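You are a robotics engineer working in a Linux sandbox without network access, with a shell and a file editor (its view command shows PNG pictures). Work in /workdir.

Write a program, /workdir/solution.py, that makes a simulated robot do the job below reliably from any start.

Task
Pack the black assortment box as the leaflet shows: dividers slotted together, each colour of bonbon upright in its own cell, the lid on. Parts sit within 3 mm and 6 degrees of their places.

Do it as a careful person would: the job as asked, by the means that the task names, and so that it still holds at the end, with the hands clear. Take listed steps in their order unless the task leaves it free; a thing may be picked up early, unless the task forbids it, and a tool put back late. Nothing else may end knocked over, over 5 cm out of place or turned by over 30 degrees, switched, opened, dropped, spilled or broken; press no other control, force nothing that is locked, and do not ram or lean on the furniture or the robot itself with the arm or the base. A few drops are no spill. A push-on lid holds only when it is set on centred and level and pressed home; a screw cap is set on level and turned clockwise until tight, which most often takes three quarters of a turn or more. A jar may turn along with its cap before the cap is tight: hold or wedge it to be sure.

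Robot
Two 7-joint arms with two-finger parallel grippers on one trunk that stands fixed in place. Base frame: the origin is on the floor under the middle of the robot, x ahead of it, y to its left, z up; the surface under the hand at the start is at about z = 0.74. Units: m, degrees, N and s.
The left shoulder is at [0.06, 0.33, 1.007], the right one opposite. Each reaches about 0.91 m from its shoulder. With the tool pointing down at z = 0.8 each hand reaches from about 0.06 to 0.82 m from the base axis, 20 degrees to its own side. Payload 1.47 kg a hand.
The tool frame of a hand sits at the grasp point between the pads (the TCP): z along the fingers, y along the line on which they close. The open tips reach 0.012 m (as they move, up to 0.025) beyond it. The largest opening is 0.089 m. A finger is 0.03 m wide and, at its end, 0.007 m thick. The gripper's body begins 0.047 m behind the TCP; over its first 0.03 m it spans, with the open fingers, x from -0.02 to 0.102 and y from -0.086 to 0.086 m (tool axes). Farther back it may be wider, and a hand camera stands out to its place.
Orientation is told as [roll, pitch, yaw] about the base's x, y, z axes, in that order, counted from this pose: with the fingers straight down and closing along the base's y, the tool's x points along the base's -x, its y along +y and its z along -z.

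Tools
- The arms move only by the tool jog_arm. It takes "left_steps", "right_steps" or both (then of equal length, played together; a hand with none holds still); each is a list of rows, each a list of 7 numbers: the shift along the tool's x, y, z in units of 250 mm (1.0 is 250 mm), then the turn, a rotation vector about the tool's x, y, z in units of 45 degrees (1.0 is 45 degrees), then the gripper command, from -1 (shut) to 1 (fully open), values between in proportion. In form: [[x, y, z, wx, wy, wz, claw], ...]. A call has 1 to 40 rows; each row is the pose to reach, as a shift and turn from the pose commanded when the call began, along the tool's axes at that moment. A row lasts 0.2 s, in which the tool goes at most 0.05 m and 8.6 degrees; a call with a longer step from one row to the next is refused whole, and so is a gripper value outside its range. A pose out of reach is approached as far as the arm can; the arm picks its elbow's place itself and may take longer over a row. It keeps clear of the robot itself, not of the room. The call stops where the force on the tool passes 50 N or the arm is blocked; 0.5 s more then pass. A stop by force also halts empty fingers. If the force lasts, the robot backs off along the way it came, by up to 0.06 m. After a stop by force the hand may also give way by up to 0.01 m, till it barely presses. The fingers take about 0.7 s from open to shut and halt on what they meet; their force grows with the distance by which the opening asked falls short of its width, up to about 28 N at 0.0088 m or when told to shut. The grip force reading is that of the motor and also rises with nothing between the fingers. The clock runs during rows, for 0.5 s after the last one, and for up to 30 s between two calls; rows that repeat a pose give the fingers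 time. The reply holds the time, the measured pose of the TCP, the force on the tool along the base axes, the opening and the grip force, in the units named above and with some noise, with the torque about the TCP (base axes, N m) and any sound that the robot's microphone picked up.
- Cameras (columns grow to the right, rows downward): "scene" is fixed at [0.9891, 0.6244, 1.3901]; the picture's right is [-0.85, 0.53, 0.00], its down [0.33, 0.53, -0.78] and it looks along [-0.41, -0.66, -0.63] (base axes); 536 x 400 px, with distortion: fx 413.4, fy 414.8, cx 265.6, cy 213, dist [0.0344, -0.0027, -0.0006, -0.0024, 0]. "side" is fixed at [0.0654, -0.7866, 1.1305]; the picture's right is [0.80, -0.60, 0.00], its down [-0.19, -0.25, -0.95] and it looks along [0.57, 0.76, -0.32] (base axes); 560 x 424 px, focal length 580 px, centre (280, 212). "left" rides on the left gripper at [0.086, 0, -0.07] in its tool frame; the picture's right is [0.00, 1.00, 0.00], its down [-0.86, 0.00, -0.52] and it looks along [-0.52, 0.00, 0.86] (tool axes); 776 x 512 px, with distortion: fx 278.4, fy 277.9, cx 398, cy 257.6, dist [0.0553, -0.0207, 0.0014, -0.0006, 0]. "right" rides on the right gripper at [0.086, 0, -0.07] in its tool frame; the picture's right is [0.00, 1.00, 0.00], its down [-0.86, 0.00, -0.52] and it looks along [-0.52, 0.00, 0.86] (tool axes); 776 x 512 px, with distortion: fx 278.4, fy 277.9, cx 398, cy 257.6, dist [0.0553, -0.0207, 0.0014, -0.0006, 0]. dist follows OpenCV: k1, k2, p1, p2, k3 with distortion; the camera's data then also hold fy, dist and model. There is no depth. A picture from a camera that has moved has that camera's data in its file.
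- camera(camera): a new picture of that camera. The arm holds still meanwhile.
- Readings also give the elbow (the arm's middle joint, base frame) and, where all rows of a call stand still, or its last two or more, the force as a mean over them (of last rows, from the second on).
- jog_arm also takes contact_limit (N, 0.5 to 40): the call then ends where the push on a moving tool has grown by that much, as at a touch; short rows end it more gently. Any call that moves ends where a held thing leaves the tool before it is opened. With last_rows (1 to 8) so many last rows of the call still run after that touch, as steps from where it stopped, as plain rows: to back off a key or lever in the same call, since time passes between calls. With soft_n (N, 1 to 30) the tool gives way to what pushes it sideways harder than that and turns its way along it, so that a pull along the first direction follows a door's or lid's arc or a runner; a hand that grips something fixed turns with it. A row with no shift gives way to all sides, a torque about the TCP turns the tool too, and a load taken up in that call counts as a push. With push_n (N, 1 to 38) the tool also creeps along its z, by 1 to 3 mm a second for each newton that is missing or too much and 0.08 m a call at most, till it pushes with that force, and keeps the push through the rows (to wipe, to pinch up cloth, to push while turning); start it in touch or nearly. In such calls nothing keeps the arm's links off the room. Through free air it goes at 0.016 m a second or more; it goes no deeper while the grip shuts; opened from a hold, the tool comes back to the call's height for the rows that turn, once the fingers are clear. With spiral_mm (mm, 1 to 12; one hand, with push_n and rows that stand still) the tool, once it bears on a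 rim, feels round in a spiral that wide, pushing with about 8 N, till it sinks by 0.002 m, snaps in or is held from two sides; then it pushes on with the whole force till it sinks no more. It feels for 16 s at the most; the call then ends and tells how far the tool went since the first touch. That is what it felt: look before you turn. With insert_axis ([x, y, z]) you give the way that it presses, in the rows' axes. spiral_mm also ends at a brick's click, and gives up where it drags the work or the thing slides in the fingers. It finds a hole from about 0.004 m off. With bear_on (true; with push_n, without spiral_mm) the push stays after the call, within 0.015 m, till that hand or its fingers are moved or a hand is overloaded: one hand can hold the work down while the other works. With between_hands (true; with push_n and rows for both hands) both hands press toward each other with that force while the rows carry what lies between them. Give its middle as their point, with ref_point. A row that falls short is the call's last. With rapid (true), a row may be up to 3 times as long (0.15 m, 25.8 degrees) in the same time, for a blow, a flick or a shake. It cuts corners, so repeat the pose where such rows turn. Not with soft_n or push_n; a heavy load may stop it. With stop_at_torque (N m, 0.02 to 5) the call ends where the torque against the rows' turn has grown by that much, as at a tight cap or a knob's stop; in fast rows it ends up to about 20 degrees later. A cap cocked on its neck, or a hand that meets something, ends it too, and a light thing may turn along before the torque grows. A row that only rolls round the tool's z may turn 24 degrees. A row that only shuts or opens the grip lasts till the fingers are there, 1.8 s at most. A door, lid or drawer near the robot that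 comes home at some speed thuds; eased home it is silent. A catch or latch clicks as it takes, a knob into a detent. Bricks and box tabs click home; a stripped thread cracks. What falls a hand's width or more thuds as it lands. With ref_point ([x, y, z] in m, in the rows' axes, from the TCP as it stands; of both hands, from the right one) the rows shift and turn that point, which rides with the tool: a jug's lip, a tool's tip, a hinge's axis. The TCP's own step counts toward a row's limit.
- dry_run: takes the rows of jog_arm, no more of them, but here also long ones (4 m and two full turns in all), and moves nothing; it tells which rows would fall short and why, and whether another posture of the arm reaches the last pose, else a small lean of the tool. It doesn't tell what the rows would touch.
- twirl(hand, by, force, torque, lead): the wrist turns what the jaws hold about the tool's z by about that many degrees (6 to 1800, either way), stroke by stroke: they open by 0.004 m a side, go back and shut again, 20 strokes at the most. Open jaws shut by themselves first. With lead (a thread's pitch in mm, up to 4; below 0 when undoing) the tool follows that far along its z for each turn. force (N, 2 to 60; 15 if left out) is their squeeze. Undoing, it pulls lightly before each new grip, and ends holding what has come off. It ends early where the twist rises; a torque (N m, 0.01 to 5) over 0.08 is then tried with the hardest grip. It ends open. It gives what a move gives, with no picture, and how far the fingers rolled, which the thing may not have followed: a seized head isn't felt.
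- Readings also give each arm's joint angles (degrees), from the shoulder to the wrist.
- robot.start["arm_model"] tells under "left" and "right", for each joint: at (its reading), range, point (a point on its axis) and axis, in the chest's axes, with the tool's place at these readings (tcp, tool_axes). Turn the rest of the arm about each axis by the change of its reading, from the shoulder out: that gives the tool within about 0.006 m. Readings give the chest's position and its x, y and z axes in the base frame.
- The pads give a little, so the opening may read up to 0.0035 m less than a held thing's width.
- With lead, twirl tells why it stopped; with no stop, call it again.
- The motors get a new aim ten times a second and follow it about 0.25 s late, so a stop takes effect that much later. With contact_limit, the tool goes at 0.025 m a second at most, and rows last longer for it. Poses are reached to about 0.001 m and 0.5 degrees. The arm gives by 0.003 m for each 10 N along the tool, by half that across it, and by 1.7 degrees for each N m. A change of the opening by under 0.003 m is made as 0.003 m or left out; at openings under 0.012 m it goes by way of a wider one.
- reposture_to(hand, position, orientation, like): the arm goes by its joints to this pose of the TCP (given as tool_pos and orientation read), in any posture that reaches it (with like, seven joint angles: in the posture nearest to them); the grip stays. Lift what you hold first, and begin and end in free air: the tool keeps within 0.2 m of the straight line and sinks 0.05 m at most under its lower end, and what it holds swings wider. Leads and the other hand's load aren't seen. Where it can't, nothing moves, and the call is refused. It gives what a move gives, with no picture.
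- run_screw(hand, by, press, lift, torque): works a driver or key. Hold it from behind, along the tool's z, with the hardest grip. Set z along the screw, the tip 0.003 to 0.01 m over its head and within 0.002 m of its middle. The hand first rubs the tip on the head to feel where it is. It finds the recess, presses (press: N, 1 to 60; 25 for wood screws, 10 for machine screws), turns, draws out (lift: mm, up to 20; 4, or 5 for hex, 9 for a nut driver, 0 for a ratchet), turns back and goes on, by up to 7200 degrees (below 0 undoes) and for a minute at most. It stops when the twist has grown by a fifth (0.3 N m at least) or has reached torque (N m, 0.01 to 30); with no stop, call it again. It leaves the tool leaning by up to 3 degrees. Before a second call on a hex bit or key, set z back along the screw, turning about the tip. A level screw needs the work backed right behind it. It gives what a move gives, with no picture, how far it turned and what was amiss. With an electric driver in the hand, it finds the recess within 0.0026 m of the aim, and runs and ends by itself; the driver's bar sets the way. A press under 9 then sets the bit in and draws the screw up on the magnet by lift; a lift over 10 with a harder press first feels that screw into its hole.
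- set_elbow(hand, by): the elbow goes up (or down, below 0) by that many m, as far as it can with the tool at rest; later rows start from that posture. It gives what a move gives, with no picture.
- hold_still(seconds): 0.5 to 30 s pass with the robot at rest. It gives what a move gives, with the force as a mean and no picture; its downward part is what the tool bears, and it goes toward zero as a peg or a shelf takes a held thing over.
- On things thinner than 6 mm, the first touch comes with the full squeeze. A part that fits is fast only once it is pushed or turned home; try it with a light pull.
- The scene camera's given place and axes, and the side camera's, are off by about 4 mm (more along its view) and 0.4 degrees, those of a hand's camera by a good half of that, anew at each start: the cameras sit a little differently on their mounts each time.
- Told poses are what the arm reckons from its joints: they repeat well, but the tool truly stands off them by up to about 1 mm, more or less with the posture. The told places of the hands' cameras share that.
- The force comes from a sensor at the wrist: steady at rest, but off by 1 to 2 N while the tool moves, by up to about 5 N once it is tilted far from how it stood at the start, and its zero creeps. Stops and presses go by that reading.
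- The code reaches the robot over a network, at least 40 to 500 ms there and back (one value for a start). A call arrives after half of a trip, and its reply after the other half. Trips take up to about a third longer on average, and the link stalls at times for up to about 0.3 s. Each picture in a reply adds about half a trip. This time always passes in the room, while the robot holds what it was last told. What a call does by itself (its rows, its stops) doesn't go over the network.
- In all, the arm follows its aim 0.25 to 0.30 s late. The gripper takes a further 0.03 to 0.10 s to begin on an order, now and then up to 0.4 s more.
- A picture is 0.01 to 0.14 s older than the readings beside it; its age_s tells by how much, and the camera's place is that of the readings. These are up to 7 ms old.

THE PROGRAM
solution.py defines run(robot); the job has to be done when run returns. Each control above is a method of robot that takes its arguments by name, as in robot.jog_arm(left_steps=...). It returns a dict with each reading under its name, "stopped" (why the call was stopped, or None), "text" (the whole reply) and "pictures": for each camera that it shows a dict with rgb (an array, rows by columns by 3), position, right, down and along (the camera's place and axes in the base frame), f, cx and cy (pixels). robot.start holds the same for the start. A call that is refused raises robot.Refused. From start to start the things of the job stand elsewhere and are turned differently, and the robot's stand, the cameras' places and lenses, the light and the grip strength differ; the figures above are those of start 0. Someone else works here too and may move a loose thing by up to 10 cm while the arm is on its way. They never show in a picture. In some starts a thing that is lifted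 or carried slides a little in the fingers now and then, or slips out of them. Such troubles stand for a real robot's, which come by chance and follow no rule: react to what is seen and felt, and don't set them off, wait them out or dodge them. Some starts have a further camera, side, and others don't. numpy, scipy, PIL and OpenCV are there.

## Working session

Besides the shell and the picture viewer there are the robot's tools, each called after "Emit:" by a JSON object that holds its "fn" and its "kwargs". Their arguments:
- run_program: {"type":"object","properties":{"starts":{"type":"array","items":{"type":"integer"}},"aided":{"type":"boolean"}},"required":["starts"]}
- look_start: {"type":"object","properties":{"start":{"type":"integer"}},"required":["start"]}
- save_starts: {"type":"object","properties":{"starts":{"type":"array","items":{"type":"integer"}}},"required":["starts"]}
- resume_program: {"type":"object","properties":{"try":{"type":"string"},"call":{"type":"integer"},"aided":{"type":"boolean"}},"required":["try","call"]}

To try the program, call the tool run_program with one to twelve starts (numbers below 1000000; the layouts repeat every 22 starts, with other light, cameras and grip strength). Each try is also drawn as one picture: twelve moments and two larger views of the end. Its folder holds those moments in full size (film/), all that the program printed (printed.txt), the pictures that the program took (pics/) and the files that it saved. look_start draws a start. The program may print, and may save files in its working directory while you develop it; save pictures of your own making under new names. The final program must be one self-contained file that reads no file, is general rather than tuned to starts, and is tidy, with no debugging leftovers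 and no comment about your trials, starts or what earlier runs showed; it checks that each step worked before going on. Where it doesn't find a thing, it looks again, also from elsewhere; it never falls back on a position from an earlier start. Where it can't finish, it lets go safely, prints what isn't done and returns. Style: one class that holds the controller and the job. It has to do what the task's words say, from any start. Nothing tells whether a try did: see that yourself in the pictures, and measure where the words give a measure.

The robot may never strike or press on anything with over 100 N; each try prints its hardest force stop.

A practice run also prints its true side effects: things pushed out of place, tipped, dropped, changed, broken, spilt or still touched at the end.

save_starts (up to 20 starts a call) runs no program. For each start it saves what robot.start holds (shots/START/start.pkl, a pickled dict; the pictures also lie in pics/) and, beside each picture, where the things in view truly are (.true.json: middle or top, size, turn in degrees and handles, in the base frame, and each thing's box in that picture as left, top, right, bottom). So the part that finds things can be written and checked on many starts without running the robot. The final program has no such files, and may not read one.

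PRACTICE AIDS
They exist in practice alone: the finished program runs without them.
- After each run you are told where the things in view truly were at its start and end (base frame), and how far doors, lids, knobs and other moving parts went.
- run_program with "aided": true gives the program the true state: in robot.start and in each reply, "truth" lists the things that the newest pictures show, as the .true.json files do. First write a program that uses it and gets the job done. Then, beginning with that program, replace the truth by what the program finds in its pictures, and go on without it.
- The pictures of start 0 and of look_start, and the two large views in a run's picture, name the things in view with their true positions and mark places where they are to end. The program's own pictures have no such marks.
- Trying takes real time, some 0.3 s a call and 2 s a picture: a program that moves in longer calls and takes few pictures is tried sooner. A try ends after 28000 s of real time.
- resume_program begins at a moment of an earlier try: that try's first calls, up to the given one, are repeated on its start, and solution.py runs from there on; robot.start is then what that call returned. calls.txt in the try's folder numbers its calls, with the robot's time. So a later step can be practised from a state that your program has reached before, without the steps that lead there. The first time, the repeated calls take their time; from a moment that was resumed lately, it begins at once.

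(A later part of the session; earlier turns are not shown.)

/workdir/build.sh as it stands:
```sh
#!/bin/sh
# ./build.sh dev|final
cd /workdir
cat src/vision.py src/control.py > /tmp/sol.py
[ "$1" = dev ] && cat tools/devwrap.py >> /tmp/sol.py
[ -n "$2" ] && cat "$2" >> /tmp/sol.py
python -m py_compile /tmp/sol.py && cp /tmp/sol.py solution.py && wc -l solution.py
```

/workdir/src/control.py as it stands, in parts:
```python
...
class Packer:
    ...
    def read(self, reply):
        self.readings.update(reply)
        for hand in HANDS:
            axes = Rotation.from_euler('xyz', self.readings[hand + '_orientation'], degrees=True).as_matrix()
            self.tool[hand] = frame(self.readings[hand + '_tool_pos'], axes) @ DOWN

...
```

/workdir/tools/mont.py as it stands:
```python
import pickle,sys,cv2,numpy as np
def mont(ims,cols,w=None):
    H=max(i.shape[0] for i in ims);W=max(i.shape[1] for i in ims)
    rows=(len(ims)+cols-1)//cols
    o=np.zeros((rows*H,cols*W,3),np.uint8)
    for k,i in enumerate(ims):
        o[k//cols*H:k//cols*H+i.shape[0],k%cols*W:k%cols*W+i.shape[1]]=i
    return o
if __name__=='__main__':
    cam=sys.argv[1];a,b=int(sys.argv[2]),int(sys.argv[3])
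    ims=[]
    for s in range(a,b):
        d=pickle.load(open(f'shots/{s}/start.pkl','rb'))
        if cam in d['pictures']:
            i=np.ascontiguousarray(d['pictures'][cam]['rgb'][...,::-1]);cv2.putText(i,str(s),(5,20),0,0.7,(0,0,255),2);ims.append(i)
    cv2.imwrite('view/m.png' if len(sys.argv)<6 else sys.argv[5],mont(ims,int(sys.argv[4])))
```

```bash
cd /workdir && cat tools/devwrap.py tools/rv.py tools/t1.py tools/summ2.py; ls runs shots | head -80
```

```text
# ---- development logging ----
import pickle as _pk, traceback as _tb, inspect as _ins
_log = open('log.txt', 'w'); _S = Record(n=0, truth={}, views=[], packer=None)
def L(*a): print(*a, file=_log, flush=True)
def _r(v, k=1, n=1): return '[' + ' '.join(f'{x * k:.{n}f}' for x in np.ravel(v)) + ']'
def _rv(T): return Rotation.from_matrix(T[:3, :3]).as_rotvec(degrees=True)
def _who(): return '/'.join(f.name for f in _tb.extract_stack()[:-2] if f.name not in ('<module>', 'run', 'pack', 'w', 'jog', '_run', '_jog', '_look', '<genexpr>', '_plan', '_travel', '_fit') and 'solution' in f.filename)
def _truth(name, p):
    c = [t for t in _S.cur if name.split()[0] in t['name']]
    if not c: return ''
    t = min(c, key=lambda t: norm(np.array(t['centre']) - p))
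    return f"TRUE {_r(t['centre'], 1e3, 0)} foot {t['foot_top_z'][0] * 1e3:.0f} yaw {t['yaw']:.0f} tilt {t['tilt']}"
_S.cur = []
class _Robot:
    def __init__(s, r): s.r = r; s.start = r.start; s.Refused = r.Refused
    def __getattr__(s, k):
        def w(**kw):
            _S.n += 1; o = getattr(s.r, k)(**kw); _S.last = o
            if k == 'camera': _S.cur = o.get('truth') or []
            return o
        return w
_jog0, _look0, _plan0, _fit0, _run0 = Packer.jog, Packer.look, Packer.plan, fit_thing, run
def _jog(s, paths, **o):
    r = _jog0(s, paths, **o); R = s.readings
    for h, p in paths.items():
        e = s.tool[h][:3, 3] - p[-1][:3, 3]
        note = [l[:120] for l in R['text'].split('\n') if not l.startswith(('left_', 'right_', 't:', 'chest'))] + ['STOP'] * bool(R['stopped'])
        L(f"{_S.n} t{R['t']:.0f} {_who()} {h[0]} {_r(s.tool[h][:3, 3], 1e3)} e{_r(e, 1e3)}{_r(_rv(s.tool[h] @ inv(p[-1])))} F{_r(R[h + '_wrist_force'])} T{_r(R[h + '_ft_torque'], 1, 2)} g{R[h + '_finger_gap'] * 1e3:.1f}/{R[h + '_grasp_force']} q7 {R[h + '_joint angles'][6]:.0f}", *note)
    return r
def _look(s, h):
    v = _look0(s, h); p = _S.last['pictures'][h]
    _S.views.append(dict(n=_S.n, hand=h, who=_who(), pic={k: x for k, x in p.items() if k != 'rgb'}, tool=v.tool, mount=s.mount[h], gap=v.gap, truth=_S.cur, box=s.box))
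    _S.packer = s; L(f'{_S.n} LOOK {_who()} {h[0]}'); return v
def _plan(s, thing, *a, **k):
    p = _plan0(s, thing, *a, **k); t = thing.pose @ p.grip.pose
    L(f'   PLAN {thing.name} {_r(thing.pose[:3, 3], 1e3, 0)} lean {lean(thing.pose):.0f} {p.hand} yaw {bearing(t[:, 1]) - 90:.0f} tilt {180 - lean(t):.0f} cost {p.cost:.2f} room {s.room(t):.3f} twist {posture(p.hand, t).twist:.0f} spare {posture(p.hand, t).spare:.3f}')
    return p
def _fit(name, pose, views, *a, **k):
    f = _fit0(name, pose, views, *a, **k); w = _who()
    if 'find_' not in w:
        d = inv(pose) @ f.pose; P = f.pose if f.pose[2, 3] > .5 else views[-1].tool @ f.pose
        L(f'   FIT {w.split("/")[-1]} {name} {_r(P[:3, 3], 1e3)} yaw {bearing(P[:, 0]):.1f} lean {lean(P):.1f} d{_r(f.pose[:3, 3] - pose[:3, 3], 1e3)}{_r(_rv(d))} {f.share:.2f}/{f.count}', _truth(name, P[:3, 3]))
    return f
Packer.jog, Packer.look, Packer.plan, fit_thing = _jog, _look, _plan, _fit
def run(robot):
    try: _run0(_Robot(robot))
    except Exception: L(_tb.format_exc()); print(_tb.format_exc()[-400:])
    s = _S.packer
    _pk.dump(dict(views=_S.views, mount=s.mount, to_tall=s.to_tall, to_low=s.to_low, sightings=s.sightings), open('views.pkl', 'wb'))
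def revive(robot, k):
    import glob
    D = _pk.load(open(glob.glob(f'/workdir/runs/{k:03d}_*')[0] + '/views.pkl', 'rb'))
    r = _Robot(robot); st = dict(r.hold_still(seconds=0.5)); st['pictures'] = {h: r.camera(camera=h)['pictures'][h] for h in HANDS}; r.start = st
    s = Packer(r); s.mount = D['mount']; s.to_tall, s.to_low = D['to_tall'], D['to_low']; s.box = D['views'][-1]['box']; _S.packer = s
    for h in HANDS:
        f, g = st[h + '_grasp_force'], st[h + '_finger_gap']; s.gap[h] = 0.0 if f > 15 else 0.025 if f > 2 else g
    return s
def dump():
    s = _S.packer
    _pk.dump(dict(views=_S.views, mount=s.mount, to_tall=s.to_tall, to_low=s.to_low, sightings=s.sightings), open('views.pkl', 'wb'))
import sys,pickle,glob,os
sys.path.insert(0,'/workdir/tools')
exec(open('/workdir/src/vision.py').read()+open('/workdir/src/control.py').read())
from mont import mont
np.set_printoptions(precision=4,suppress=True,linewidth=200)
def rundir(k): return glob.glob(f'/workdir/runs/{int(k):03d}_*')[0]
def loadrun(k):
    d=rundir(k);D=pickle.load(open(d+'/views.pkl','rb'));D['dir']=d
    fs=[f for f in sorted(glob.glob(d+'/pics/*.png'),key=lambda f:int(os.path.basename(f).split('_')[0])) if not os.path.basename(f).startswith('000')]
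    for m,f in zip(D['views'][::-1],fs[::-1]): m['file']=f
    return D
def getview(D,m):
    if isinstance(m,int): m=[v for v in D['views'] if v['n']==m][0]
    p=dict(m['pic']);p['rgb']=cv2.imread(m['file'])[...,::-1]
    v=make_view(p,m['tool'],D['mount'][m['hand']],m['gap']);v.meta=m;v.rgb=p['rgb'];v.mount=D['mount'][m['hand']];return v
def overlay(v,P,crop=None,sc=2,im=None,col=(0,255,0)):
    if im is None: im=cv2.resize(np.ascontiguousarray(v.rgb[...,::-1]),None,fx=sc,fy=sc,interpolation=cv2.INTER_CUBIC)
    for u,w in project(v,P): cv2.circle(im,(int(round((u+.5)*sc-.5)),int(round((w+.5)*sc-.5))),1,col,-1)
    return im if crop is None else im[crop[1]*sc:crop[3]*sc,crop[0]*sc:crop[2]*sc]
def mapimg(D):
    im=np.zeros(D['to_tall'].shape+(3,),np.uint8)+200;im[D['to_low']==0]=(120,120,120);im[D['to_tall']==0]=(0,0,160)
    for s in D['sightings']:
        c=((s.pose[:2,3]-AREA[0])/MAP_CELL).round().astype(int);cv2.circle(im,(int(c[1]),int(c[0])),3,(0,160,0) if s.name in FLAVOURS else (200,0,0),-1)
    return np.ascontiguousarray(im[::-1,::-1])
import sys,time,pickle,json; sys.path[:0]=['src','tools']
from vision import *
from summ2 import truth
np.set_printoptions(precision=1,suppress=True,linewidth=200)
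DOWN=np.diag([-1.,1,-1])
def tool_of(d,h): return frame(d[h+'_tool_pos'],Rotation.from_euler('xyz',d[h+'_orientation'],degrees=True).as_matrix()@DOWN)
def startview(s,h):
    d=pickle.load(open(f'shots/{s}/start.pkl','rb'));p=d['pictures'][h];t=tool_of(d,h)
    m=fit_mount([make_view(p,t,CAMERA,OPEN)]);return make_view(p,t,m,OPEN)
if __name__=='__main__':
  E={};ims=[];T0=time.time()
  for s in range(40):
    if s in(24,37):continue
    T=truth(s)
    for h in('left','right'):
        v=startview(s,h)
        def near(p,key): 
            c=[t for t in T if key in t['name']] or T;t=min(c,key=lambda t:norm(np.array(t['centre'][:2])-p[:2,3]));return t,(p[:3,3]-[*t['centre'][:2],t['foot_top_z'][0]])*1e3
        for key,fs in(('box',find_boxes(v)),('lid',find_lids(v)),('divider',find_dividers(v))):
            for f in fs:
                t,e=near(f.pose,key);E.setdefault(key,[]).append(np.r_[e,(bearing(f.pose[:,0])-t['yaw']+90)%180-90,f.share*10])
                if norm(e)>9 or (key=='divider' and f.name!=t['name']):print(s,h,key,e,f.share,f.count)
        fs=find_bonbons(v,lambda g:True);got=set()
        for f in fs:
            t,e=near(f.pose,'bonbon');e[2]-=12
            if norm(e)<25 and f.name in t['name']:E.setdefault('b',[]).append(np.r_[e,f.share*10]);abs(lean(f.pose)-t['tilt'])>12 and print(s,h,'lean',t['name'],lean(f.pose).round(),t['tilt']);got.add(t['name'])
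            else:E.setdefault('false',[]).append(np.r_[0,0,0,f.share*10]);f.pose[0,3]<.8 and (f.share>.7) and print(s,h,'false',f.name,f.pose[:3,3]*1e3,e,lean(f.pose).round(),round(f.share,2))
        for t in T:
            if 'bonbon' in t['name'] and t['name'] not in got:
                P=np.array(t['centre'])+.016*np.r_[np.eye(3),-np.eye(3)]
                if sample(v.clear,project(v,P)).all():print(s,h,'missed',t['name'],t['centre'],t['tilt']);u,w=project(v,t['centre']);ims.append(cv2.resize(cv2.getRectSubPix(v.image.astype(np.uint8),(60,60),(u,w))[...,::-1].copy(),None,fx=3,fy=3))
  for k,e in E.items():e=np.array(e);print(k,len(e),'mean',e.mean(0),'sd',e.std(0),'min',e.min(0),'max',e.max(0))
  print(time.time()-T0)
  from mont import mont
  ims and cv2.imwrite('view/a.png',mont(ims,8))
import pickle,json,glob,sys,os
import numpy as np
def truth(s):
    th={}
    for f in glob.glob(f'shots/{s}/pics/*.true.json'):
        for t in json.load(open(f))['things']:
            th[(t['name'],tuple(t['centre']))]=t
    return list(th.values())
if __name__=='__main__':
  for s in range(40):
    d=pickle.load(open(f'shots/{s}/start.pkl','rb'))
    T=truth(s)
    g=lambda n:[t for t in T if n in t['name']]
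    o=f'{s:2d} {"S" if "side" in d["pictures"] else "-"} f{d["pictures"]["left"]["f"]:.0f} {d["pictures"]["left"]["rgb"].shape[:2]} '
    for n in ['box','holder','lid','slab','leaflet','bowl']:
        for t in g(n): o+=f'{n[:4]} {t["centre"][0]:.3f},{t["centre"][1]:.3f},{t["yaw"]:.0f} '
    b=np.array([t['centre'] for t in g('bonbon')])
    o+=f'n{len(b)} x{b[:,0].min():.2f}-{b[:,0].max():.2f} y{b[:,1].min():.2f}..{b[:,1].max():.2f}'
    D=np.linalg.norm(b[:,None,:2]-b[None,:,:2],axis=2)+np.eye(len(b))
    o+=f' dmin{D.min():.3f}'
    o+=' '+' '.join(f'{t["name"]}:{t["tilt"]}' for t in T if t['tilt'])
    print(o)
  print({t['name'] for s in range(40) for t in truth(s)})
runs:
002_start1
004_start0
005_start0
006_start0
007_start0
008_start13
008_start9
009_start0
010_start0
011_start0

shots:
0
1
10
11
12
13
14
15
16
17
18
19
2
20
21
22
23
24
25
26
27
28
29
3
30
31
32
33
34
35
36
37
38
39
4
5
6
7
8
9
```

```bash
cd /workdir && python tools/summ2.py; cat runs/010_start0/log.txt | grep -v "joints allow" | cut -c1-220 | head -70
```

```text
 0 S f278 (512, 776) box 0.653,-0.040,-90 hold 0.596,0.202,-92 lid 0.745,0.262,-100 slab 0.572,-0.251,-85 n8 x0.43-0.79 y-0.44..0.04 dmin0.072 
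 1 S f278 (512, 776) box 0.653,0.060,-90 hold 0.648,0.267,-103 lid 0.835,0.293,-64 slab 0.629,-0.214,-86 n8 x0.45-0.76 y-0.29..0.05 dmin0.049 
 2 S f278 (512, 776) box 0.653,0.060,-90 hold 0.598,0.258,-75 lid 0.822,0.342,-113 slab 0.638,-0.203,-89 n8 x0.41-0.77 y-0.39..0.08 dmin0.082 
 3 S f278 (512, 776) box 0.653,0.060,-90 hold 0.549,0.285,-103 lid 0.804,0.277,-112 slab 0.633,-0.185,-90 n8 x0.43-0.78 y-0.32..0.00 dmin0.070 coconut bonbon:27
 4 S f278 (512, 776) box 0.603,-0.040,-90 hold 0.586,0.178,-103 lid 0.775,0.239,-160 slab 0.583,-0.285,-90 n8 x0.42-0.72 y-0.48..0.00 dmin0.077 
 5 S f278 (512, 776) box 0.653,0.060,-90 hold 0.552,0.290,-107 lid 0.737,0.366,-68 slab 0.633,-0.185,-90 n8 x0.40-0.80 y-0.35..0.15 dmin0.078 
 6 S f278 (512, 776) box 0.603,0.110,-90 hold 0.594,0.297,-64 lid 0.843,0.292,168 slab 0.583,-0.135,-90 n8 x0.45-0.72 y-0.27..0.07 dmin0.056 
 7 S f278 (512, 776) box 0.653,0.060,-90 hold 0.588,0.270,-67 lid 0.826,0.349,27 slab 0.633,-0.185,-90 n8 x0.42-0.76 y-0.32..0.08 dmin0.067 
 8 S f278 (512, 776) box 0.603,0.110,-90 hold 0.594,0.358,-98 lid 0.791,0.323,-162 slab 0.543,-0.125,-101 n8 x0.49-0.71 y-0.29..0.24 dmin0.070 
 9 S f278 (512, 776) box 0.603,0.010,-90 hold 0.525,0.231,-85 lid 0.732,0.296,-116 slab 0.605,-0.197,-86 n8 x0.47-0.73 y-0.39..-0.08 dmin0.076 
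10 S f278 (512, 776) box 0.603,-0.090,-90 hold 0.538,0.119,-77 lid 0.704,0.206,-112 slab 0.583,-0.335,-90 leaf 0.858,-0.219,-89 n8 x0.46-0.71 y-0.56..-0.12 dmin0.069 
11 S f278 (512, 776) box 0.603,0.110,-90 hold 0.605,0.314,-75 lid 0.871,0.303,-83 slab 0.583,-0.135,-90 n8 x0.37-0.69 y-0.25..0.12 dmin0.048 
12 S f278 (512, 776) box 0.653,-0.040,-90 hold 0.540,0.137,-79 lid 0.793,0.192,-12 slab 0.633,-0.285,-90 leaf 0.947,-0.197,-101 n8 x0.45-0.76 y-0.47..-0.05 dmin0.082 
13 S f278 (512, 776) box 0.603,0.010,-90 hold 0.613,0.255,-71 lid 0.819,0.223,89 slab 0.610,-0.249,-97 n8 x0.38-0.72 y-0.33..0.12 dmin0.069 
14 S f278 (512, 776) box 0.603,-0.040,-90 hold 0.554,0.198,-84 lid 0.786,0.178,4 slab 0.583,-0.285,-90 n8 x0.45-0.72 y-0.37..0.08 dmin0.056 
15 S f278 (512, 776) box 0.653,-0.040,-90 hold 0.645,0.201,-97 lid 0.863,0.163,-101 slab 0.633,-0.285,-90 n8 x0.53-0.74 y-0.33..0.09 dmin0.082 
16 S f278 (512, 776) box 0.653,0.010,-90 hold 0.532,0.137,-92 lid 0.742,0.198,-99 slab 0.514,-0.247,-115 n8 x0.50-0.79 y-0.28..0.12 dmin0.062 
17 S f278 (512, 776) box 0.653,0.060,-90 hold 0.641,0.245,-111 lid 0.878,0.231,90 slab 0.633,-0.202,-91 n8 x0.44-0.74 y-0.35..0.01 dmin0.082 
18 S f278 (512, 776) box 0.653,-0.040,-90 hold 0.609,0.213,-113 lid 0.828,0.205,-29 slab 0.633,-0.285,-90 n8 x0.39-0.66 y-0.33..0.07 dmin0.079 
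19 S f278 (512, 776) box 0.603,0.010,-90 hold 0.665,0.263,-98 lid 0.853,0.257,-103 slab 0.583,-0.235,-90 n8 x0.41-0.71 y-0.26..0.17 dmin0.082 
20 S f278 (512, 776) box 0.603,0.010,-90 hold 0.572,0.238,-75 lid 0.757,0.143,-100 slab 0.583,-0.235,-90 leaf 0.830,-0.191,-94 n8 x0.39-0.68 y-0.39..0.07 dmin0.082 
21 S f278 (512, 776) box 0.653,-0.040,-90 hold 0.549,0.145,-64 lid 0.823,0.305,128 slab 0.633,-0.285,-90 n8 x0.44-0.80 y-0.38..-0.09 dmin0.063 espresso bonbon:23
22 S f278 (512, 776) box 0.653,-0.040,-90 hold 0.596,0.202,-92 lid 0.745,0.262,-100 slab 0.572,-0.251,-85 n8 x0.43-0.79 y-0.44..0.04 dmin0.072 
23 S f278 (512, 776) box 0.653,0.060,-90 hold 0.648,0.267,-103 lid 0.835,0.293,-64 slab 0.629,-0.214,-86 n8 x0.45-0.76 y-0.29..0.05 dmin0.049 
24 S f278 (512, 776) lid 0.822,0.342,-113 slab 0.638,-0.203,-89 n8 x0.41-0.77 y-0.39..0.08 dmin0.082 
25 S f278 (512, 776) box 0.653,0.060,-90 hold 0.549,0.285,-103 lid 0.804,0.277,-112 slab 0.633,-0.185,-90 n8 x0.43-0.78 y-0.32..0.00 dmin0.070 coconut bonbon:27
26 S f278 (512, 776) box 0.603,-0.040,-90 hold 0.586,0.178,-103 lid 0.775,0.239,-160 slab 0.583,-0.285,-90 n8 x0.42-0.72 y-0.48..0.00 dmin0.077 
27 S f278 (512, 776) box 0.653,0.060,-90 hold 0.552,0.290,-107 lid 0.737,0.366,-68 slab 0.633,-0.185,-90 n8 x0.40-0.80 y-0.35..0.15 dmin0.078 
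28 S f278 (512, 776) box 0.603,0.110,-90 hold 0.594,0.297,-64 lid 0.843,0.293,168 slab 0.583,-0.135,-90 leaf 0.879,-0.026,-83 n8 x0.45-0.72 y-0.27..0.07 dmin0.056 
29 S f278 (512, 776) box 0.653,0.060,-90 hold 0.588,0.270,-67 lid 0.826,0.349,27 slab 0.633,-0.185,-90 n8 x0.42-0.76 y-0.32..0.08 dmin0.067 
30 S f278 (512, 776) box 0.603,0.110,-90 hold 0.594,0.358,-98 lid 0.791,0.323,-162 slab 0.543,-0.124,-101 n8 x0.49-0.71 y-0.29..0.24 dmin0.070 
31 S f278 (512, 776) box 0.603,0.010,-90 hold 0.525,0.231,-85 lid 0.732,0.296,-116 slab 0.605,-0.197,-86 n8 x0.47-0.73 y-0.39..-0.08 dmin0.076 
32 S f278 (512, 776) box 0.603,-0.090,-90 hold 0.538,0.119,-77 lid 0.704,0.206,-112 slab 0.583,-0.335,-90 n8 x0.46-0.71 y-0.56..-0.12 dmin0.069 
33 S f278 (512, 776) box 0.603,0.110,-90 hold 0.605,0.314,-75 lid 0.871,0.303,-83 slab 0.583,-0.135,-90 n8 x0.37-0.69 y-0.25..0.12 dmin0.048 
34 S f278 (512, 776) box 0.653,-0.040,-90 hold 0.540,0.137,-79 lid 0.793,0.192,-12 slab 0.633,-0.285,-90 n8 x0.45-0.76 y-0.47..-0.05 dmin0.082 
35 S f278 (512, 776) box 0.603,0.010,-90 hold 0.613,0.256,-71 lid 0.819,0.223,89 slab 0.610,-0.248,-96 n8 x0.38-0.72 y-0.33..0.12 dmin0.069 
36 S f278 (512, 776) box 0.603,-0.040,-90 hold 0.554,0.198,-84 lid 0.786,0.178,4 slab 0.583,-0.285,-90 n8 x0.45-0.72 y-0.37..0.08 dmin0.056 
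37 S f278 (512, 776) box 0.653,-0.040,-90 hold 0.645,0.201,-97 lid 0.863,0.163,-101 n6 x0.53-0.74 y-0.33..0.09 dmin0.095 
38 S f278 (512, 776) box 0.653,0.010,-90 hold 0.532,0.137,-92 lid 0.742,0.198,-99 slab 0.514,-0.247,-115 n8 x0.50-0.79 y-0.28..0.12 dmin0.062 
39 S f278 (512, 776) box 0.653,0.060,-90 hold 0.641,0.245,-111 lid 0.878,0.231,90 slab 0.633,-0.202,-91 n8 x0.44-0.74 y-0.35..0.01 dmin0.082 
{'divider holder', 'long divider', 'lime bonbon', 'blueberry bonbon', 'short divider', 'rose bonbon', 'assortment box', 'apricot bonbon', 'marble slab', 'leaflet', 'lemon bonbon', 'espresso bonbon', 'cherry bonbon', 'coconut bonbon', 'clear gift lid'}
2 t7 get_bearings/survey l [500.3 259.6 980.1] e[0.3 -0.4 0.1][0.0 -0.2 0.0] F[-0.3 0.1 0.3] T[0.01 -0.04 0.02] g88.7/0.0 q7 11
2 t7 get_bearings/survey r [500.3 -260.5 979.7] e[0.3 -0.5 -0.3][0.0 0.0 -0.0] F[-0.4 -0.1 0.2] T[0.01 -0.06 0.00] g88.7/0.0 q7 12
3 LOOK get_bearings/survey l
4 LOOK get_bearings/survey r
5 t9 get_bearings/survey l [639.8 311.3 1009.5] e[-0.2 1.3 -0.5][0.1 0.3 -0.2] F[-0.1 0.0 -0.2] T[0.01 0.01 -0.02] g88.7/0.2 q7 1
5 t9 get_bearings/survey r [639.6 -310.3 1010.7] e[-0.4 -0.3 0.7][0.2 0.1 -0.1] F[0.2 0.9 -0.1] T[-0.12 0.01 -0.07] g88.7/0.0 q7 0
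6 LOOK get_bearings/survey l
7 LOOK get_bearings/survey r
   PLAN long divider [636 200 743] lean 0 left yaw 88 tilt 6 cost -0.07 room 0.225 twist -82 spare 0.138
8 t15 put_divider/take/park/travel r [379.1 -459.3 980.0] e[-0.9 0.7 0.0][-0.2 -0.2 -0.0] F[-0.2 0.2 0.2] T[-0.02 -0.03 0.01] g88.7/0.1 q7 0
9 t16 put_divider/take/park/travel/settle/move r [380.8 -459.5 980.5] e[0.8 0.5 0.5][0.1 0.3 -0.0] F[-0.1 0.0 0.2] T[0.00 -0.02 0.00] g88.7/0.0 q7 -0
10 t19 put_divider/take/travel l [636.8 207.0 830.4] e[0.2 -0.7 0.6][-0.0 -0.2 0.0] F[0.2 0.2 -0.2] T[-0.03 0.03 0.00] g19.6/0.1 q7 -92
11 t20 put_divider/take/travel/settle/move l [636.6 207.0 827.6] e[-0.0 -0.7 -1.2][-0.0 -0.2 0.2] F[0.0 0.2 0.1] T[-0.03 0.00 0.00] g19.6/0.1 q7 -92
12 LOOK put_divider/take l
   FIT refine long divider [635.4 200.1 743.4] yaw 88.0 lean 0.0 d[-1.0 0.2 0.3][-0.0 -0.0 -0.2] 1.00/68 TRUE [636 201 755] foot 744 yaw -92 tilt 0
13 t22 put_divider/take/settle/move l [636.0 206.7 810.1] e[0.4 0.9 0.9][0.2 0.2 -0.0] F[0.1 0.1 0.1] T[-0.02 0.02 0.00] g19.6/0.1 q7 -92
14 t24 put_divider/take/move l [634.8 202.3 778.7] e[-0.7 -0.3 -0.7][-0.1 -0.1 -0.0] F[0.0 0.2 0.1] T[-0.03 0.01 0.00] g19.6/0.1 q7 -94
15 LOOK put_divider/take l
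   FIT refine long divider [635.4 200.0 743.4] yaw 88.0 lean 0.0 d[0.0 -0.1 -0.0][0.0 0.0 -0.0] 1.00/136 TRUE [636 201 755] foot 744 yaw -92 tilt 0
16 t25 put_divider/take/close_on/settle/move l [636.0 202.8 778.9] e[0.5 0.3 -0.4][-0.1 -0.1 -0.0] F[0.1 0.2 0.0] T[-0.04 0.02 0.00] g19.6/0.1 q7 -94
17 t27 put_divider/take/close_on/set_gap l [636.0 202.7 778.9] e[0.0 -0.1 0.0][0.0 -0.0 -0.0] F[0.0 0.2 0.1] T[-0.03 0.01 0.01] g2.5/24.6 q7 -94
18 t28 put_divider/take/move l [635.5 202.5 804.3] e[-0.5 -0.2 0.4][0.0 -0.0 -0.0] F[-0.1 0.2 -0.1] T[-0.02 0.00 0.00] g2.5/24.7 q7 -93
19 t29 put_divider/travel/move l [635.5 203.2 840.4] e[0.0 0.7 -0.3][0.1 0.1 -0.0] F[-0.1 0.1 -0.4] T[-0.02 -0.01 0.00] g2.5/24.8 q7 -92
20 t32 put_divider/travel l [653.4 -39.2 841.4] e[0.6 -1.3 0.7][-0.2 0.1 -0.3] F[-0.3 -0.2 -0.2] T[0.02 -0.03 0.00] g2.5/24.3 q7 -66
21 t33 put_divider/travel/settle/move l [653.7 -38.0 812.0] e[0.9 -0.1 0.3][-0.2 0.1 0.2] F[0.1 0.3 -0.2] T[-0.05 0.03 0.00] g2.5/24.3 q7 -66
22 LOOK put_divider l
   FIT refit_box box [652.5 -40.4 739.1] yaw -89.9 lean 0.0 d[-0.3 0.3 -0.9][0.0 -0.0 0.1] 0.94/121 TRUE [653 -40 751] foot 740 yaw -90 tilt 0
   FIT in_hand long divider [653.4 -40.8 776.5] yaw 90.2 lean 0.2 d[0.2 -0.2 -0.1][0.0 -0.0 0.0] 0.82/41 TRUE [654 -40 788] foot 777 yaw -90 tilt 0
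23 t36 put_divider/move l [652.8 -36.8 804.4] e[0.3 0.8 -0.4][0.2 -0.2 0.1] F[0.0 0.2 0.0] T[-0.02 0.01 0.00] g2.5/24.4 q7 -66
24 t37 put_divider/move l [651.9 -38.3 800.0] e[-0.6 -0.7 0.2][0.1 0.5 0.1] F[0.0 0.4 0.2] T[-0.04 0.01 0.00] g2.5/24.6 q7 -66
25 t39 put_divider/move l [652.4 -37.6 792.8] e[-0.1 0.0 0.0][0.3 -0.3 0.0] F[0.0 0.1 -0.1] T[-0.01 0.01 0.00] g2.5/24.1 q7 -66
26 t42 put_divider/move l [653.4 -37.5 781.0] e[1.0 0.1 2.2][-0.2 -0.1 0.0] F[-0.2 0.1 3.5] T[0.20 0.05 0.02] g2.5/24.5 q7 -66
27 LOOK put_divider l
28 t44 put_divider/let_go/set_gap l [653.1 -37.2 780.8] e[0.1 0.5 -0.3][0.1 0.1 -0.0] F[0.1 0.0 0.1] T[0.00 0.02 -0.01] g14.1/0.1 q7 -66
29 t46 put_divider/let_go/move l [653.3 -32.6 822.9] e[0.4 -0.0 -2.7][-0.0 0.0 0.0] F[0.1 0.4 0.1] T[-0.06 0.02 0.00] g14.1/0.1 q7 -66
30 LOOK put_divider l
   FIT refit_box box [652.8 -40.5 739.2] yaw -89.8 lean 0.0 d[0.3 -0.1 -0.8][0.0 -0.0 0.1] 0.93/124 TRUE [653 -40 751] foot 740 yaw -90 tilt 0
   FIT put_divider long divider [653.3 -39.4 745.2] yaw 90.2 lean 1.3 d[0.6 1.1 -0.2][-0.0 1.3 0.1] 1.00/68 TRUE [654 -40 757] foot 746 yaw -90 tilt 0
   PLAN short divider [596 201 744] lean 0 left yaw 88 tilt 0 cost -0.30 room 0.268 twist -80 spare 0.176
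31 t47 put_divider/take/travel/move l [652.0 -32.9 829.7] e[-0.3 0.3 -0.2][0.1 0.1 0.0] F[0.1 0.3 0.0] T[-0.04 0.03 0.00] g19.9/0.1 q7 -66
32 t49 put_divider/take/travel l [596.5 220.8 827.7] e[-0.5 0.5 -1.5][-0.3 -0.1 0.0] F[0.1 0.4 -0.1] T[-0.05 0.03 -0.02] g19.9/0.1 q7 -86
33 t50 put_divider/take/travel/settle/move l [598.3 220.5 830.0] e[1.3 0.2 0.8][-0.2 -0.1 0.0] F[0.0 -0.1 -0.1] T[0.00 0.01 -0.01] g19.9/0.0 q7 -86
34 LOOK put_divider/take l
   FIT refine short divider [595.6 200.8 743.7] yaw 88.0 lean 0.0 d[-0.8 -0.0 -0.3][-0.0 0.0 -0.2] 1.00/68 TRUE [596 202 755] foot 744 yaw -92 tilt 0
35 t52 put_divider/take/settle/move l [595.7 221.4 809.0] e[-0.6 1.1 0.1][0.4 0.1 0.3] F[0.0 0.1 0.3] T[-0.02 0.01 0.00] g19.9/0.1 q7 -86
36 t54 put_divider/take/move l [596.1 219.2 778.1] e[-0.2 -1.1 -0.8][0.0 0.0 -0.2] F[0.2 0.4 0.0] T[-0.05 0.03 0.01] g19.9/0.1 q7 -88
37 LOOK put_divider/take l
   FIT refine short divider [595.6 200.8 743.9] yaw 88.0 lean 0.0 d[-0.0 0.1 0.2][-0.0 0.0 -0.0] 0.99/134 TRUE [596 202 755] foot 744 yaw -92 tilt 0
38 t55 put_divider/take/close_on/settle/move l [596.4 219.7 779.5] e[0.1 -0.6 0.4][0.1 -0.0 -0.3] F[0.1 0.3 -0.1] T[-0.05 0.01 0.00] g19.9/0.1 q7 -87
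39 t56 put_divider/take/close_on/set_gap l [596.4 219.7 779.5] e[0.0 0.0 0.0][-0.0 0.0 0.0] F[0.0 0.3 -0.1] T[-0.04 0.01 0.00] g2.5/24.5 q7 -87
40 t58 put_divider/take/move l [596.4 219.5 804.7] e[0.0 -0.2 0.2][-0.0 -0.0 -0.0] F[0.0 0.2 0.1] T[-0.03 0.01 -0.01] g2.5/24.2 q7 -87
41 t59 put_divider/travel/move l [596.3 220.0 839.1] e[-0.1 0.5 -0.9][-0.0 -0.0 -0.0] F[0.1 0.0 -0.7] T[0.01 0.02 0.00] g2.5/24.8 q7 -86
42 t62 put_divider/travel l [635.1 -19.4 840.3] e[1.3 0.1 0.3][-0.0 0.1 0.1] F[0.2 0.3 -0.2] T[-0.04 0.04 -0.01] g2.5/24.7 q7 22
43 t64 put_divider/travel/settle/move l [634.4 -20.9 813.3] e[0.6 -1.4 1.5][-0.1 -0.0 0.0] F[-0.1 0.3 0.0] T[-0.04 -0.02 0.00] g2.5/24.5 q7 21
44 LOOK put_divider l
   FIT refit_box box [653.3 -40.1 739.8] yaw -89.8 lean 0.0 d[0.5 0.4 -0.2][-0.0 -0.0 -0.0] 0.96/153 TRUE [653 -40 751] foot 740 yaw -90 tilt 0
   FIT in_hand short divider [653.8 -20.7 778.2] yaw -179.7 lean 0.0 d[0.4 -0.1 -0.1][-0.0 -0.0 0.2] 0.81/34 TRUE [652 -21 789] foot 778 yaw 0 tilt 0
45 t67 put_divider/move l [634.2 -18.3 804.2] e[-0.1 0.9 -1.4][-0.1 0.1 0.0] F[0.1 0.2 0.0] T[-0.03 0.01 0.00] g2.5/24.7 q7 20
46 t68 put_divider/move l [633.4 -19.3 800.6] e[-0.9 -0.1 0.0][-0.1 0.1 0.0] F[0.2 0.2 0.0] T[-0.03 0.03 0.00] g2.5/23.6 q7 20
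47 t70 put_divider/move l [634.8 -18.9 794.3] e[0.5 0.3 0.7][0.3 -0.2 0.0] F[0.2 0.1 0.3] T[-0.01 0.02 0.01] g2.5/24.6 q7 21
48 t73 put_divider/move l [635.2 -18.7 781.0] e[0.4 0.2 0.7][-0.0 0.1 -0.0] F[-0.4 0.3 2.1] T[0.01 0.05 -0.01] g2.5/24.9 q7 20
49 LOOK put_divider l
50 t74 put_divider/let_go/set_gap l [635.1 -18.7 779.7] e[-0.4 0.2 -1.5][0.0 0.1 0.0] F[-0.1 0.3 0.1] T[-0.03 -0.02 0.00] g14.1/0.1 q7 20
51 t76 put_divider/let_go/move l [634.9 -18.5 825.7] e[-0.2 0.5 1.0][-0.1 -0.1 -0.0] F[0.2 0.3 0.1] T[-0.03 0.03 0.00] g14.1/0.1 q7 21
52 LOOK put_divider l
   FIT refit_box box [653.4 -40.2 739.5] yaw -89.7 lean 0.0 d[0.2 -0.1 -0.5][0.0 -0.0 0.1] 0.98/162 TRUE [653 -40 751] foot 740 yaw -90 tilt 0
   FIT put_divider short divider [652.4 -18.8 744.4] yaw -179.6 lean 2.7 d[-0.9 0.4 -1.3][0.0 2.7 0.2] 1.00/68 TRUE [653 -19 757] foot 746 yaw 0 tilt 0
   PLAN short divider [556 203 743] lean 0 left yaw 88 tilt 0 cost -0.25 room 0.308 twist -80 spare 0.217
53 t77 put_divider/take/travel/move l [634.5 -18.7 828.2] e[-0.8 0.2 -1.0][0.0 0.1 0.0] F[0.2 0.2 0.0] T[-0.03 0.02 -0.01] g19.9/0.1 q7 21
54 t81 put_divider/take/travel l [555.6 221.2 827.7] e[-0.6 -1.1 -1.4][-0.4 -0.4 -0.2] F[0.3 0.2 0.2] T[-0.04 0.05 0.00] g19.9/0.1 q7 -85
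```

```bash
cd /workdir && python - <<'E'
s=open('tools/devwrap.py').read()
s=s.replace("('left_', 'right_', 't:', 'chest')","('left_', 'right_', 't:', 'chest', 'left joints', 'right joints')")
open('tools/devwrap.py','w').write(s)
E
grep -h "joints allow" runs/011_start0/log.txt | head -2 | cut -c1-400; ./build.sh dev
```

```text
5 t38 move l [652.0 -37.9 799.6] e[-0.4 0.5 0.1][0.0 -0.0 0.1] F[0.0 0.1 0.0] T[-0.02 0.01 0.00] g2.5/23.6 q7 -66 left joints allow a turn about the tool's z of: [120.0, -250.0]
6 t41 move l [651.9 -37.2 788.0] e[-0.5 1.2 -0.5][0.0 -0.0 0.1] F[0.1 0.3 0.0] T[-0.04 0.02 0.00] g2.5/24.2 q7 -67 left joints allow a turn about the tool's z of: [120.0, -260.0]
998 solution.py
```

Emit:
{"fn": "run_program", "kwargs": {"starts": [3,11,21,10,24,37], "aided": true}}

```text
start 3: the program ran to its end; ended at 241 s after 122 calls; force stops 0; side effects: none; picture: runs/012_start3/film.png
truly, at the start (base frame, m): long divider middle [0.588, 0.276, 0.755], turned -103.0 degrees; short divider middle [0.51, 0.293, 0.755], turned -103.0 degrees; short divider middle [0.549, 0.285, 0.755], turned -103.0 degrees; lemon bonbon middle [0.783, -0.102, 0.753], turned 72.0 degrees; espresso bonbon middle [0.584, -0.09, 0.761], turned 138.0 degrees; cherry bonbon middle [0.672, -0.054, 0.753], turned -100.0 degrees; apricot bonbon middle [0.499, -0.317, 0.753], turned 23.0 degrees; coconut bonbon middle [0.561, -0.218, 0.757], turned -105.0 degrees; lime bonbon middle [0.428, 0.004, 0.753], turned 35.0 degrees; clear gift lid middle [0.804, 0.277, 0.766], turned -112.0 degrees; rose bonbon middle [0.602, -0.158, 0.761], turned -90.0 degrees; divider holder middle [0.549, 0.285, 0.746], turned -103.0 degrees; marble slab middle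 [0.633, -0.185, 0.744], turned -90.0 degrees; blueberry bonbon middle [0.664, -0.212, 0.761], turned -90.0 degrees; assortment box middle [0.653, 0.06, 0.751], turned -90.0 degrees
truly, at the end (base frame, m): long divider middle [0.653, 0.06, 0.757], turned 90.0 degrees; short divider middle [0.653, 0.081, 0.757], turned 180.0 degrees; short divider middle [0.653, 0.039, 0.757], turned 180.0 degrees; lemon bonbon middle [0.673, 0.02, 0.759], turned 37.0 degrees; espresso bonbon middle [0.584, -0.09, 0.761], turned 138.0 degrees; cherry bonbon middle [0.673, 0.102, 0.759], turned -39.0 degrees; apricot bonbon middle [0.499, -0.317, 0.753], turned 23.0 degrees; coconut bonbon middle [0.561, -0.218, 0.757], turned -105.0 degrees; lime bonbon middle [0.672, 0.06, 0.759], turned -21.0 degrees; clear gift lid middle [0.804, 0.277, 0.766], turned -112.0 degrees; rose bonbon middle [0.602, -0.158, 0.761], turned -90.0 degrees; marble slab middle [0.633, -0.185, 0.744], turned -90.0 degrees; blueberry bonbon middle [0.664, -0.212, 0.761], turned -90.0 degrees; assortment box middle [0.653, 0.06, 0.751], turned -90.0 degrees; divider holder middle [0.549, 0.285, 0.746], turned -102.0 degrees; leaflet middle [0.932, -0.109, 0.873], turned -89.0 degrees
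~~~~~~~~~~~~~~^^
  File "solution.py", line 930, in pack
    self.put_bonbon(name)
    ~~~~~~~~~~~~~~~^^^^^^
  File "solution.py", line 882, in put_bonbon
    load = self.take(name, [seat @ turn(Z, yaw) @ frame(0.0145 * Z) for yaw in range(0, 360, 30)])
  File "solution.py", line 798, in take
    raise RuntimeError(f'the {name} could not be gripped')
RuntimeError: the coconut could not be gripped

start 11: the program ran to its end; ended at 10 s after 6 calls; force stops 0; side effects: none; picture: runs/012_start11/film.png
truly, at the start (base frame, m): long divider middle [0.643, 0.325, 0.755], turned -75.0 degrees; short divider middle [0.566, 0.303, 0.755], turned -75.0 degrees; short divider middle [0.605, 0.314, 0.755], turned -75.0 degrees; lemon bonbon middle [0.694, -0.148, 0.753], turned -76.0 degrees; espresso bonbon middle [0.693, -0.25, 0.753], turned -50.0 degrees; cherry bonbon middle [0.386, -0.11, 0.753], turned 177.0 degrees; apricot bonbon middle [0.478, 0.116, 0.753], turned 102.0 degrees; coconut bonbon middle [0.373, -0.064, 0.753], turned 12.0 degrees; lime bonbon middle [0.369, 0.094, 0.753], turned 64.0 degrees; clear gift lid middle [0.871, 0.303, 0.766], turned -83.0 degrees; divider holder middle [0.605, 0.314, 0.746], turned -75.0 degrees; rose bonbon middle [0.552, -0.108, 0.761], turned -90.0 degrees; marble slab middle [0.583, -0.135, 0.744], turned -90.0 degrees; assortment box middle [0.603, 0.11, 0.751], turned -90.0 degrees; blueberry bonbon middle [0.614, -0.162, 0.761], turned -90.0 degrees
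truly, at the end (base frame, m): long divider middle [0.643, 0.325, 0.755], turned -75.0 degrees; short divider middle [0.566, 0.303, 0.755], turned -75.0 degrees; short divider middle [0.605, 0.314, 0.755], turned -75.0 degrees; lemon bonbon middle [0.694, -0.148, 0.753], turned -76.0 degrees; espresso bonbon middle [0.693, -0.25, 0.753], turned -50.0 degrees; cherry bonbon middle [0.386, -0.11, 0.753], turned 177.0 degrees; apricot bonbon middle [0.478, 0.116, 0.753], turned 102.0 degrees; coconut bonbon middle [0.373, -0.064, 0.753], turned 12.0 degrees; lime bonbon middle [0.369, 0.094, 0.753], turned 64.0 degrees; clear gift lid middle [0.871, 0.303, 0.766], turned -83.0 degrees; divider holder middle [0.605, 0.314, 0.746], turned -75.0 degrees; blueberry bonbon middle [0.614, -0.162, 0.761], turned -90.0 degrees; marble slab middle [0.583, -0.135, 0.744], turned -90.0 degrees; rose bonbon middle [0.552, -0.108, 0.761], turned -90.0 degrees; assortment box middle [0.603, 0.11, 0.751], turned -90.0 degrees; class mixing bowl middle [0.938, -0.46, 0.783], turned -90.0 degrees
solution.py", line 984, in run
    try: _run0(_Robot(robot))
         ~~~~~^^^^^^^^^^^^^^^
  File "solution.py", line 936, in run
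    Packer(robot).pack()
    ~~~~~~~~~~~~~~~~~~^^
  File "solution.py", line 925, in pack
    self.get_bearings()
    ~~~~~~~~~~~~~~~~~^^
  File "solution.py", line 675, in get_bearings
    raise RuntimeError('the box was not found')
RuntimeError: the box was not found

start 21: the program ran to its end; ended at 266 s after 147 calls; force stops 0; side effects: none; picture: runs/012_start21/film.png
truly, at the start (base frame, m): long divider middle [0.585, 0.163, 0.755], turned -64.0 degrees; short divider middle [0.513, 0.127, 0.755], turned -64.0 degrees; short divider middle [0.549, 0.145, 0.755], turned -64.0 degrees; lemon bonbon middle [0.798, -0.366, 0.753], turned 33.0 degrees; espresso bonbon middle [0.69, -0.164, 0.757], turned 113.0 degrees; cherry bonbon middle [0.737, -0.382, 0.753], turned -131.0 degrees; apricot bonbon middle [0.44, -0.159, 0.753], turned -164.0 degrees; coconut bonbon middle [0.503, -0.308, 0.753], turned -156.0 degrees; lime bonbon middle [0.497, -0.092, 0.753], turned 48.0 degrees; clear gift lid middle [0.823, 0.305, 0.766], turned 128.0 degrees; divider holder middle [0.549, 0.145, 0.746], turned -64.0 degrees; rose bonbon middle [0.602, -0.258, 0.761], turned -90.0 degrees; assortment box middle [0.653, -0.04, 0.751], turned -90.0 degrees; marble slab middle [0.633, -0.285, 0.744], turned -90.0 degrees; blueberry bonbon middle [0.664, -0.312, 0.761], turned -90.0 degrees
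truly, at the end (base frame, m): long divider middle [0.654, -0.04, 0.757], turned -90.0 degrees; short divider middle [0.654, -0.019, 0.757], turned 0.0 degrees; short divider middle [0.579, 0.091, 0.763], turned -47.0 degrees; lemon bonbon middle [0.675, -0.083, 0.759], turned 58.0 degrees; espresso bonbon middle [0.628, -0.079, 0.759], turned 24.0 degrees; cherry bonbon middle [0.675, 0.001, 0.759], turned -98.0 degrees; apricot bonbon middle [0.633, -0.039, 0.759], turned 172.0 degrees; coconut bonbon middle [0.633, 0.001, 0.759], turned 0.0 degrees; lime bonbon middle [0.675, -0.04, 0.759], turned 47.0 degrees; clear gift lid middle [0.655, -0.04, 0.772], turned 90.0 degrees; rose bonbon middle [0.602, -0.258, 0.761], turned -90.0 degrees; marble slab middle [0.633, -0.285, 0.744], turned -90.0 degrees; blueberry bonbon middle [0.664, -0.312, 0.761], turned -90.0 degrees; divider holder middle [0.549, 0.145, 0.746], turned -64.0 degrees

start 10: the program ran to its end; ended at 313 s after 156 calls; force stops 0; side effects: none; picture: runs/012_start10/film.png
truly, at the start (base frame, m): long divider middle [0.577, 0.128, 0.755], turned -77.0 degrees; short divider middle [0.499, 0.11, 0.755], turned -77.0 degrees; short divider middle [0.538, 0.119, 0.755], turned -77.0 degrees; lemon bonbon middle [0.714, -0.261, 0.753], turned -68.0 degrees; espresso bonbon middle [0.455, -0.119, 0.753], turned 135.0 degrees; cherry bonbon middle [0.701, -0.189, 0.753], turned -68.0 degrees; apricot bonbon middle [0.673, -0.326, 0.753], turned 118.0 degrees; coconut bonbon middle [0.624, -0.561, 0.753], turned 118.0 degrees; lime bonbon middle [0.698, -0.456, 0.753], turned -131.0 degrees; clear gift lid middle [0.704, 0.206, 0.766], turned -112.0 degrees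; rose bonbon middle [0.552, -0.308, 0.761], turned -90.0 degrees; marble slab middle [0.583, -0.335, 0.744], turned -90.0 degrees; blueberry bonbon middle [0.614, -0.362, 0.761], turned -90.0 degrees; divider holder middle [0.538, 0.119, 0.746], turned -77.0 degrees; assortment box middle [0.603, -0.09, 0.751], turned -90.0 degrees; leaflet middle [0.858, -0.219, 0.873], turned -89.0 degrees
truly, at the end (base frame, m): long divider middle [0.604, -0.091, 0.757], turned -90.0 degrees; short divider middle [0.604, -0.069, 0.757], turned 180.0 degrees; short divider middle [0.603, -0.111, 0.757], turned -180.0 degrees; lemon bonbon middle [0.625, -0.132, 0.759], turned -98.0 degrees; espresso bonbon middle [0.583, -0.131, 0.759], turned 137.0 degrees; cherry bonbon middle [0.625, -0.049, 0.759], turned 81.0 degrees; apricot bonbon middle [0.582, -0.091, 0.759], turned 58.0 degrees; coconut bonbon middle [0.581, -0.048, 0.759], turned -157.0 degrees; lime bonbon middle [0.625, -0.091, 0.759], turned 17.0 degrees; clear gift lid middle [0.604, -0.09, 0.772], turned 90.0 degrees; rose bonbon middle [0.552, -0.308, 0.761], turned -90.0 degrees; marble slab middle [0.583, -0.335, 0.744], turned -90.0 degrees; blueberry bonbon middle [0.614, -0.362, 0.761], turned -90.0 degrees; divider holder middle [0.537, 0.119, 0.746], turned -77.0 degrees

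start 24: the program ran to its end; ended at 281 s after 162 calls; force stops 0; side effects: none; picture: runs/012_start24/film.png
truly, at the start (base frame, m): long divider middle [0.637, 0.268, 0.755], turned -75.0 degrees; short divider middle [0.559, 0.247, 0.755], turned -75.0 degrees; short divider middle [0.598, 0.258, 0.755], turned -75.0 degrees; lemon bonbon middle [0.471, -0.175, 0.753], turned 144.0 degrees; espresso bonbon middle [0.415, 0.019, 0.753], turned -165.0 degrees; cherry bonbon middle [0.677, -0.39, 0.753], turned -46.0 degrees; apricot bonbon middle [0.69, -0.147, 0.761], turned -61.0 degrees; coconut bonbon middle [0.768, 0.077, 0.753], turned 175.0 degrees; lime bonbon middle [0.739, -0.332, 0.753], turned -60.0 degrees; clear gift lid middle [0.822, 0.342, 0.766], turned -113.0 degrees; rose bonbon middle [0.607, -0.177, 0.761], turned -89.0 degrees; marble slab middle [0.638, -0.203, 0.744], turned -89.0 degrees; blueberry bonbon middle [0.669, -0.23, 0.761], turned -89.0 degrees
truly, at the end (base frame, m): long divider middle [0.653, 0.059, 0.757], turned -90.0 degrees; short divider middle [0.653, 0.08, 0.757], turned 0.0 degrees; short divider middle [0.653, 0.038, 0.757], turned 0.0 degrees; lemon bonbon middle [0.674, 0.018, 0.759], turned 179.0 degrees; espresso bonbon middle [0.415, 0.019, 0.753], turned -165.0 degrees; cherry bonbon middle [0.673, 0.102, 0.759], turned 13.0 degrees; apricot bonbon middle [0.632, 0.059, 0.759], turned -58.0 degrees; coconut bonbon middle [0.633, 0.101, 0.759], turned 112.0 degrees; lime bonbon middle [0.673, 0.06, 0.759], turned -29.0 degrees; clear gift lid middle [0.822, 0.342, 0.766], turned -113.0 degrees; assortment box middle [0.653, 0.06, 0.751], turned -90.0 degrees; rose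 bonbon middle [0.607, -0.177, 0.761], turned -89.0 degrees; marble slab middle [0.638, -0.203, 0.744], turned -89.0 degrees; divider holder middle [0.598, 0.258, 0.746], turned -75.0 degrees; blueberry bonbon middle [0.669, -0.23, 0.761], turned -89.0 degrees
~~~~~~~~~~~~~^^
  File "solution.py", line 930, in pack
    self.put_bonbon(name)
    ~~~~~~~~~~~~~~~^^^^^^
  File "solution.py", line 882, in put_bonbon
    load = self.take(name, [seat @ turn(Z, yaw) @ frame(0.0145 * Z) for yaw in range(0, 360, 30)])
  File "solution.py", line 798, in take
    raise RuntimeError(f'the {name} could not be gripped')
RuntimeError: the espresso could not be gripped

start 37: the program ran to its end; ended at 266 s after 167 calls; force stops 0; side effects: none; picture: runs/012_start37/film.png
truly, at the start (base frame, m): long divider middle [0.685, 0.196, 0.755], turned -97.0 degrees; short divider middle [0.606, 0.206, 0.755], turned -97.0 degrees; short divider middle [0.645, 0.201, 0.755], turned -97.0 degrees; lemon bonbon middle [0.545, -0.326, 0.753], turned -24.0 degrees; espresso bonbon middle [0.534, -0.038, 0.753], turned 66.0 degrees; cherry bonbon middle [0.639, -0.184, 0.761], turned 98.0 degrees; apricot bonbon middle [0.537, 0.088, 0.753], turned -147.0 degrees; coconut bonbon middle [0.743, -0.147, 0.753], turned 119.0 degrees; lime bonbon middle [0.738, -0.242, 0.753], turned -64.0 degrees; clear gift lid middle [0.863, 0.163, 0.766], turned -101.0 degrees; divider holder middle [0.645, 0.201, 0.746], turned -97.0 degrees; assortment box middle [0.653, -0.04, 0.751], turned -90.0 degrees
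truly, at the end (base frame, m): long divider middle [0.654, -0.04, 0.757], turned 90.0 degrees; short divider middle [0.653, -0.019, 0.757], turned 0.0 degrees; short divider middle [0.653, -0.061, 0.757], turned 0.0 degrees; lemon bonbon middle [0.674, -0.082, 0.759], turned 62.0 degrees; espresso bonbon middle [0.632, -0.081, 0.759], turned 6.0 degrees; cherry bonbon middle [0.674, 0.002, 0.759], turned 127.0 degrees; apricot bonbon middle [0.632, -0.041, 0.759], turned -143.0 degrees; coconut bonbon middle [0.634, 0.002, 0.759], turned 116.0 degrees; lime bonbon middle [0.672, -0.045, 0.759], turned 77.0 degrees; clear gift lid middle [0.654, -0.039, 0.772], turned -90.0 degrees; rose bonbon middle [0.602, -0.258, 0.761], turned -90.0 degrees; marble slab middle [0.633, -0.285, 0.744], turned -90.0 degrees; blueberry bonbon middle [0.664, -0.312, 0.761], turned -90.0 degrees; divider holder middle [0.645, 0.201, 0.746], turned -97.0 degrees
```

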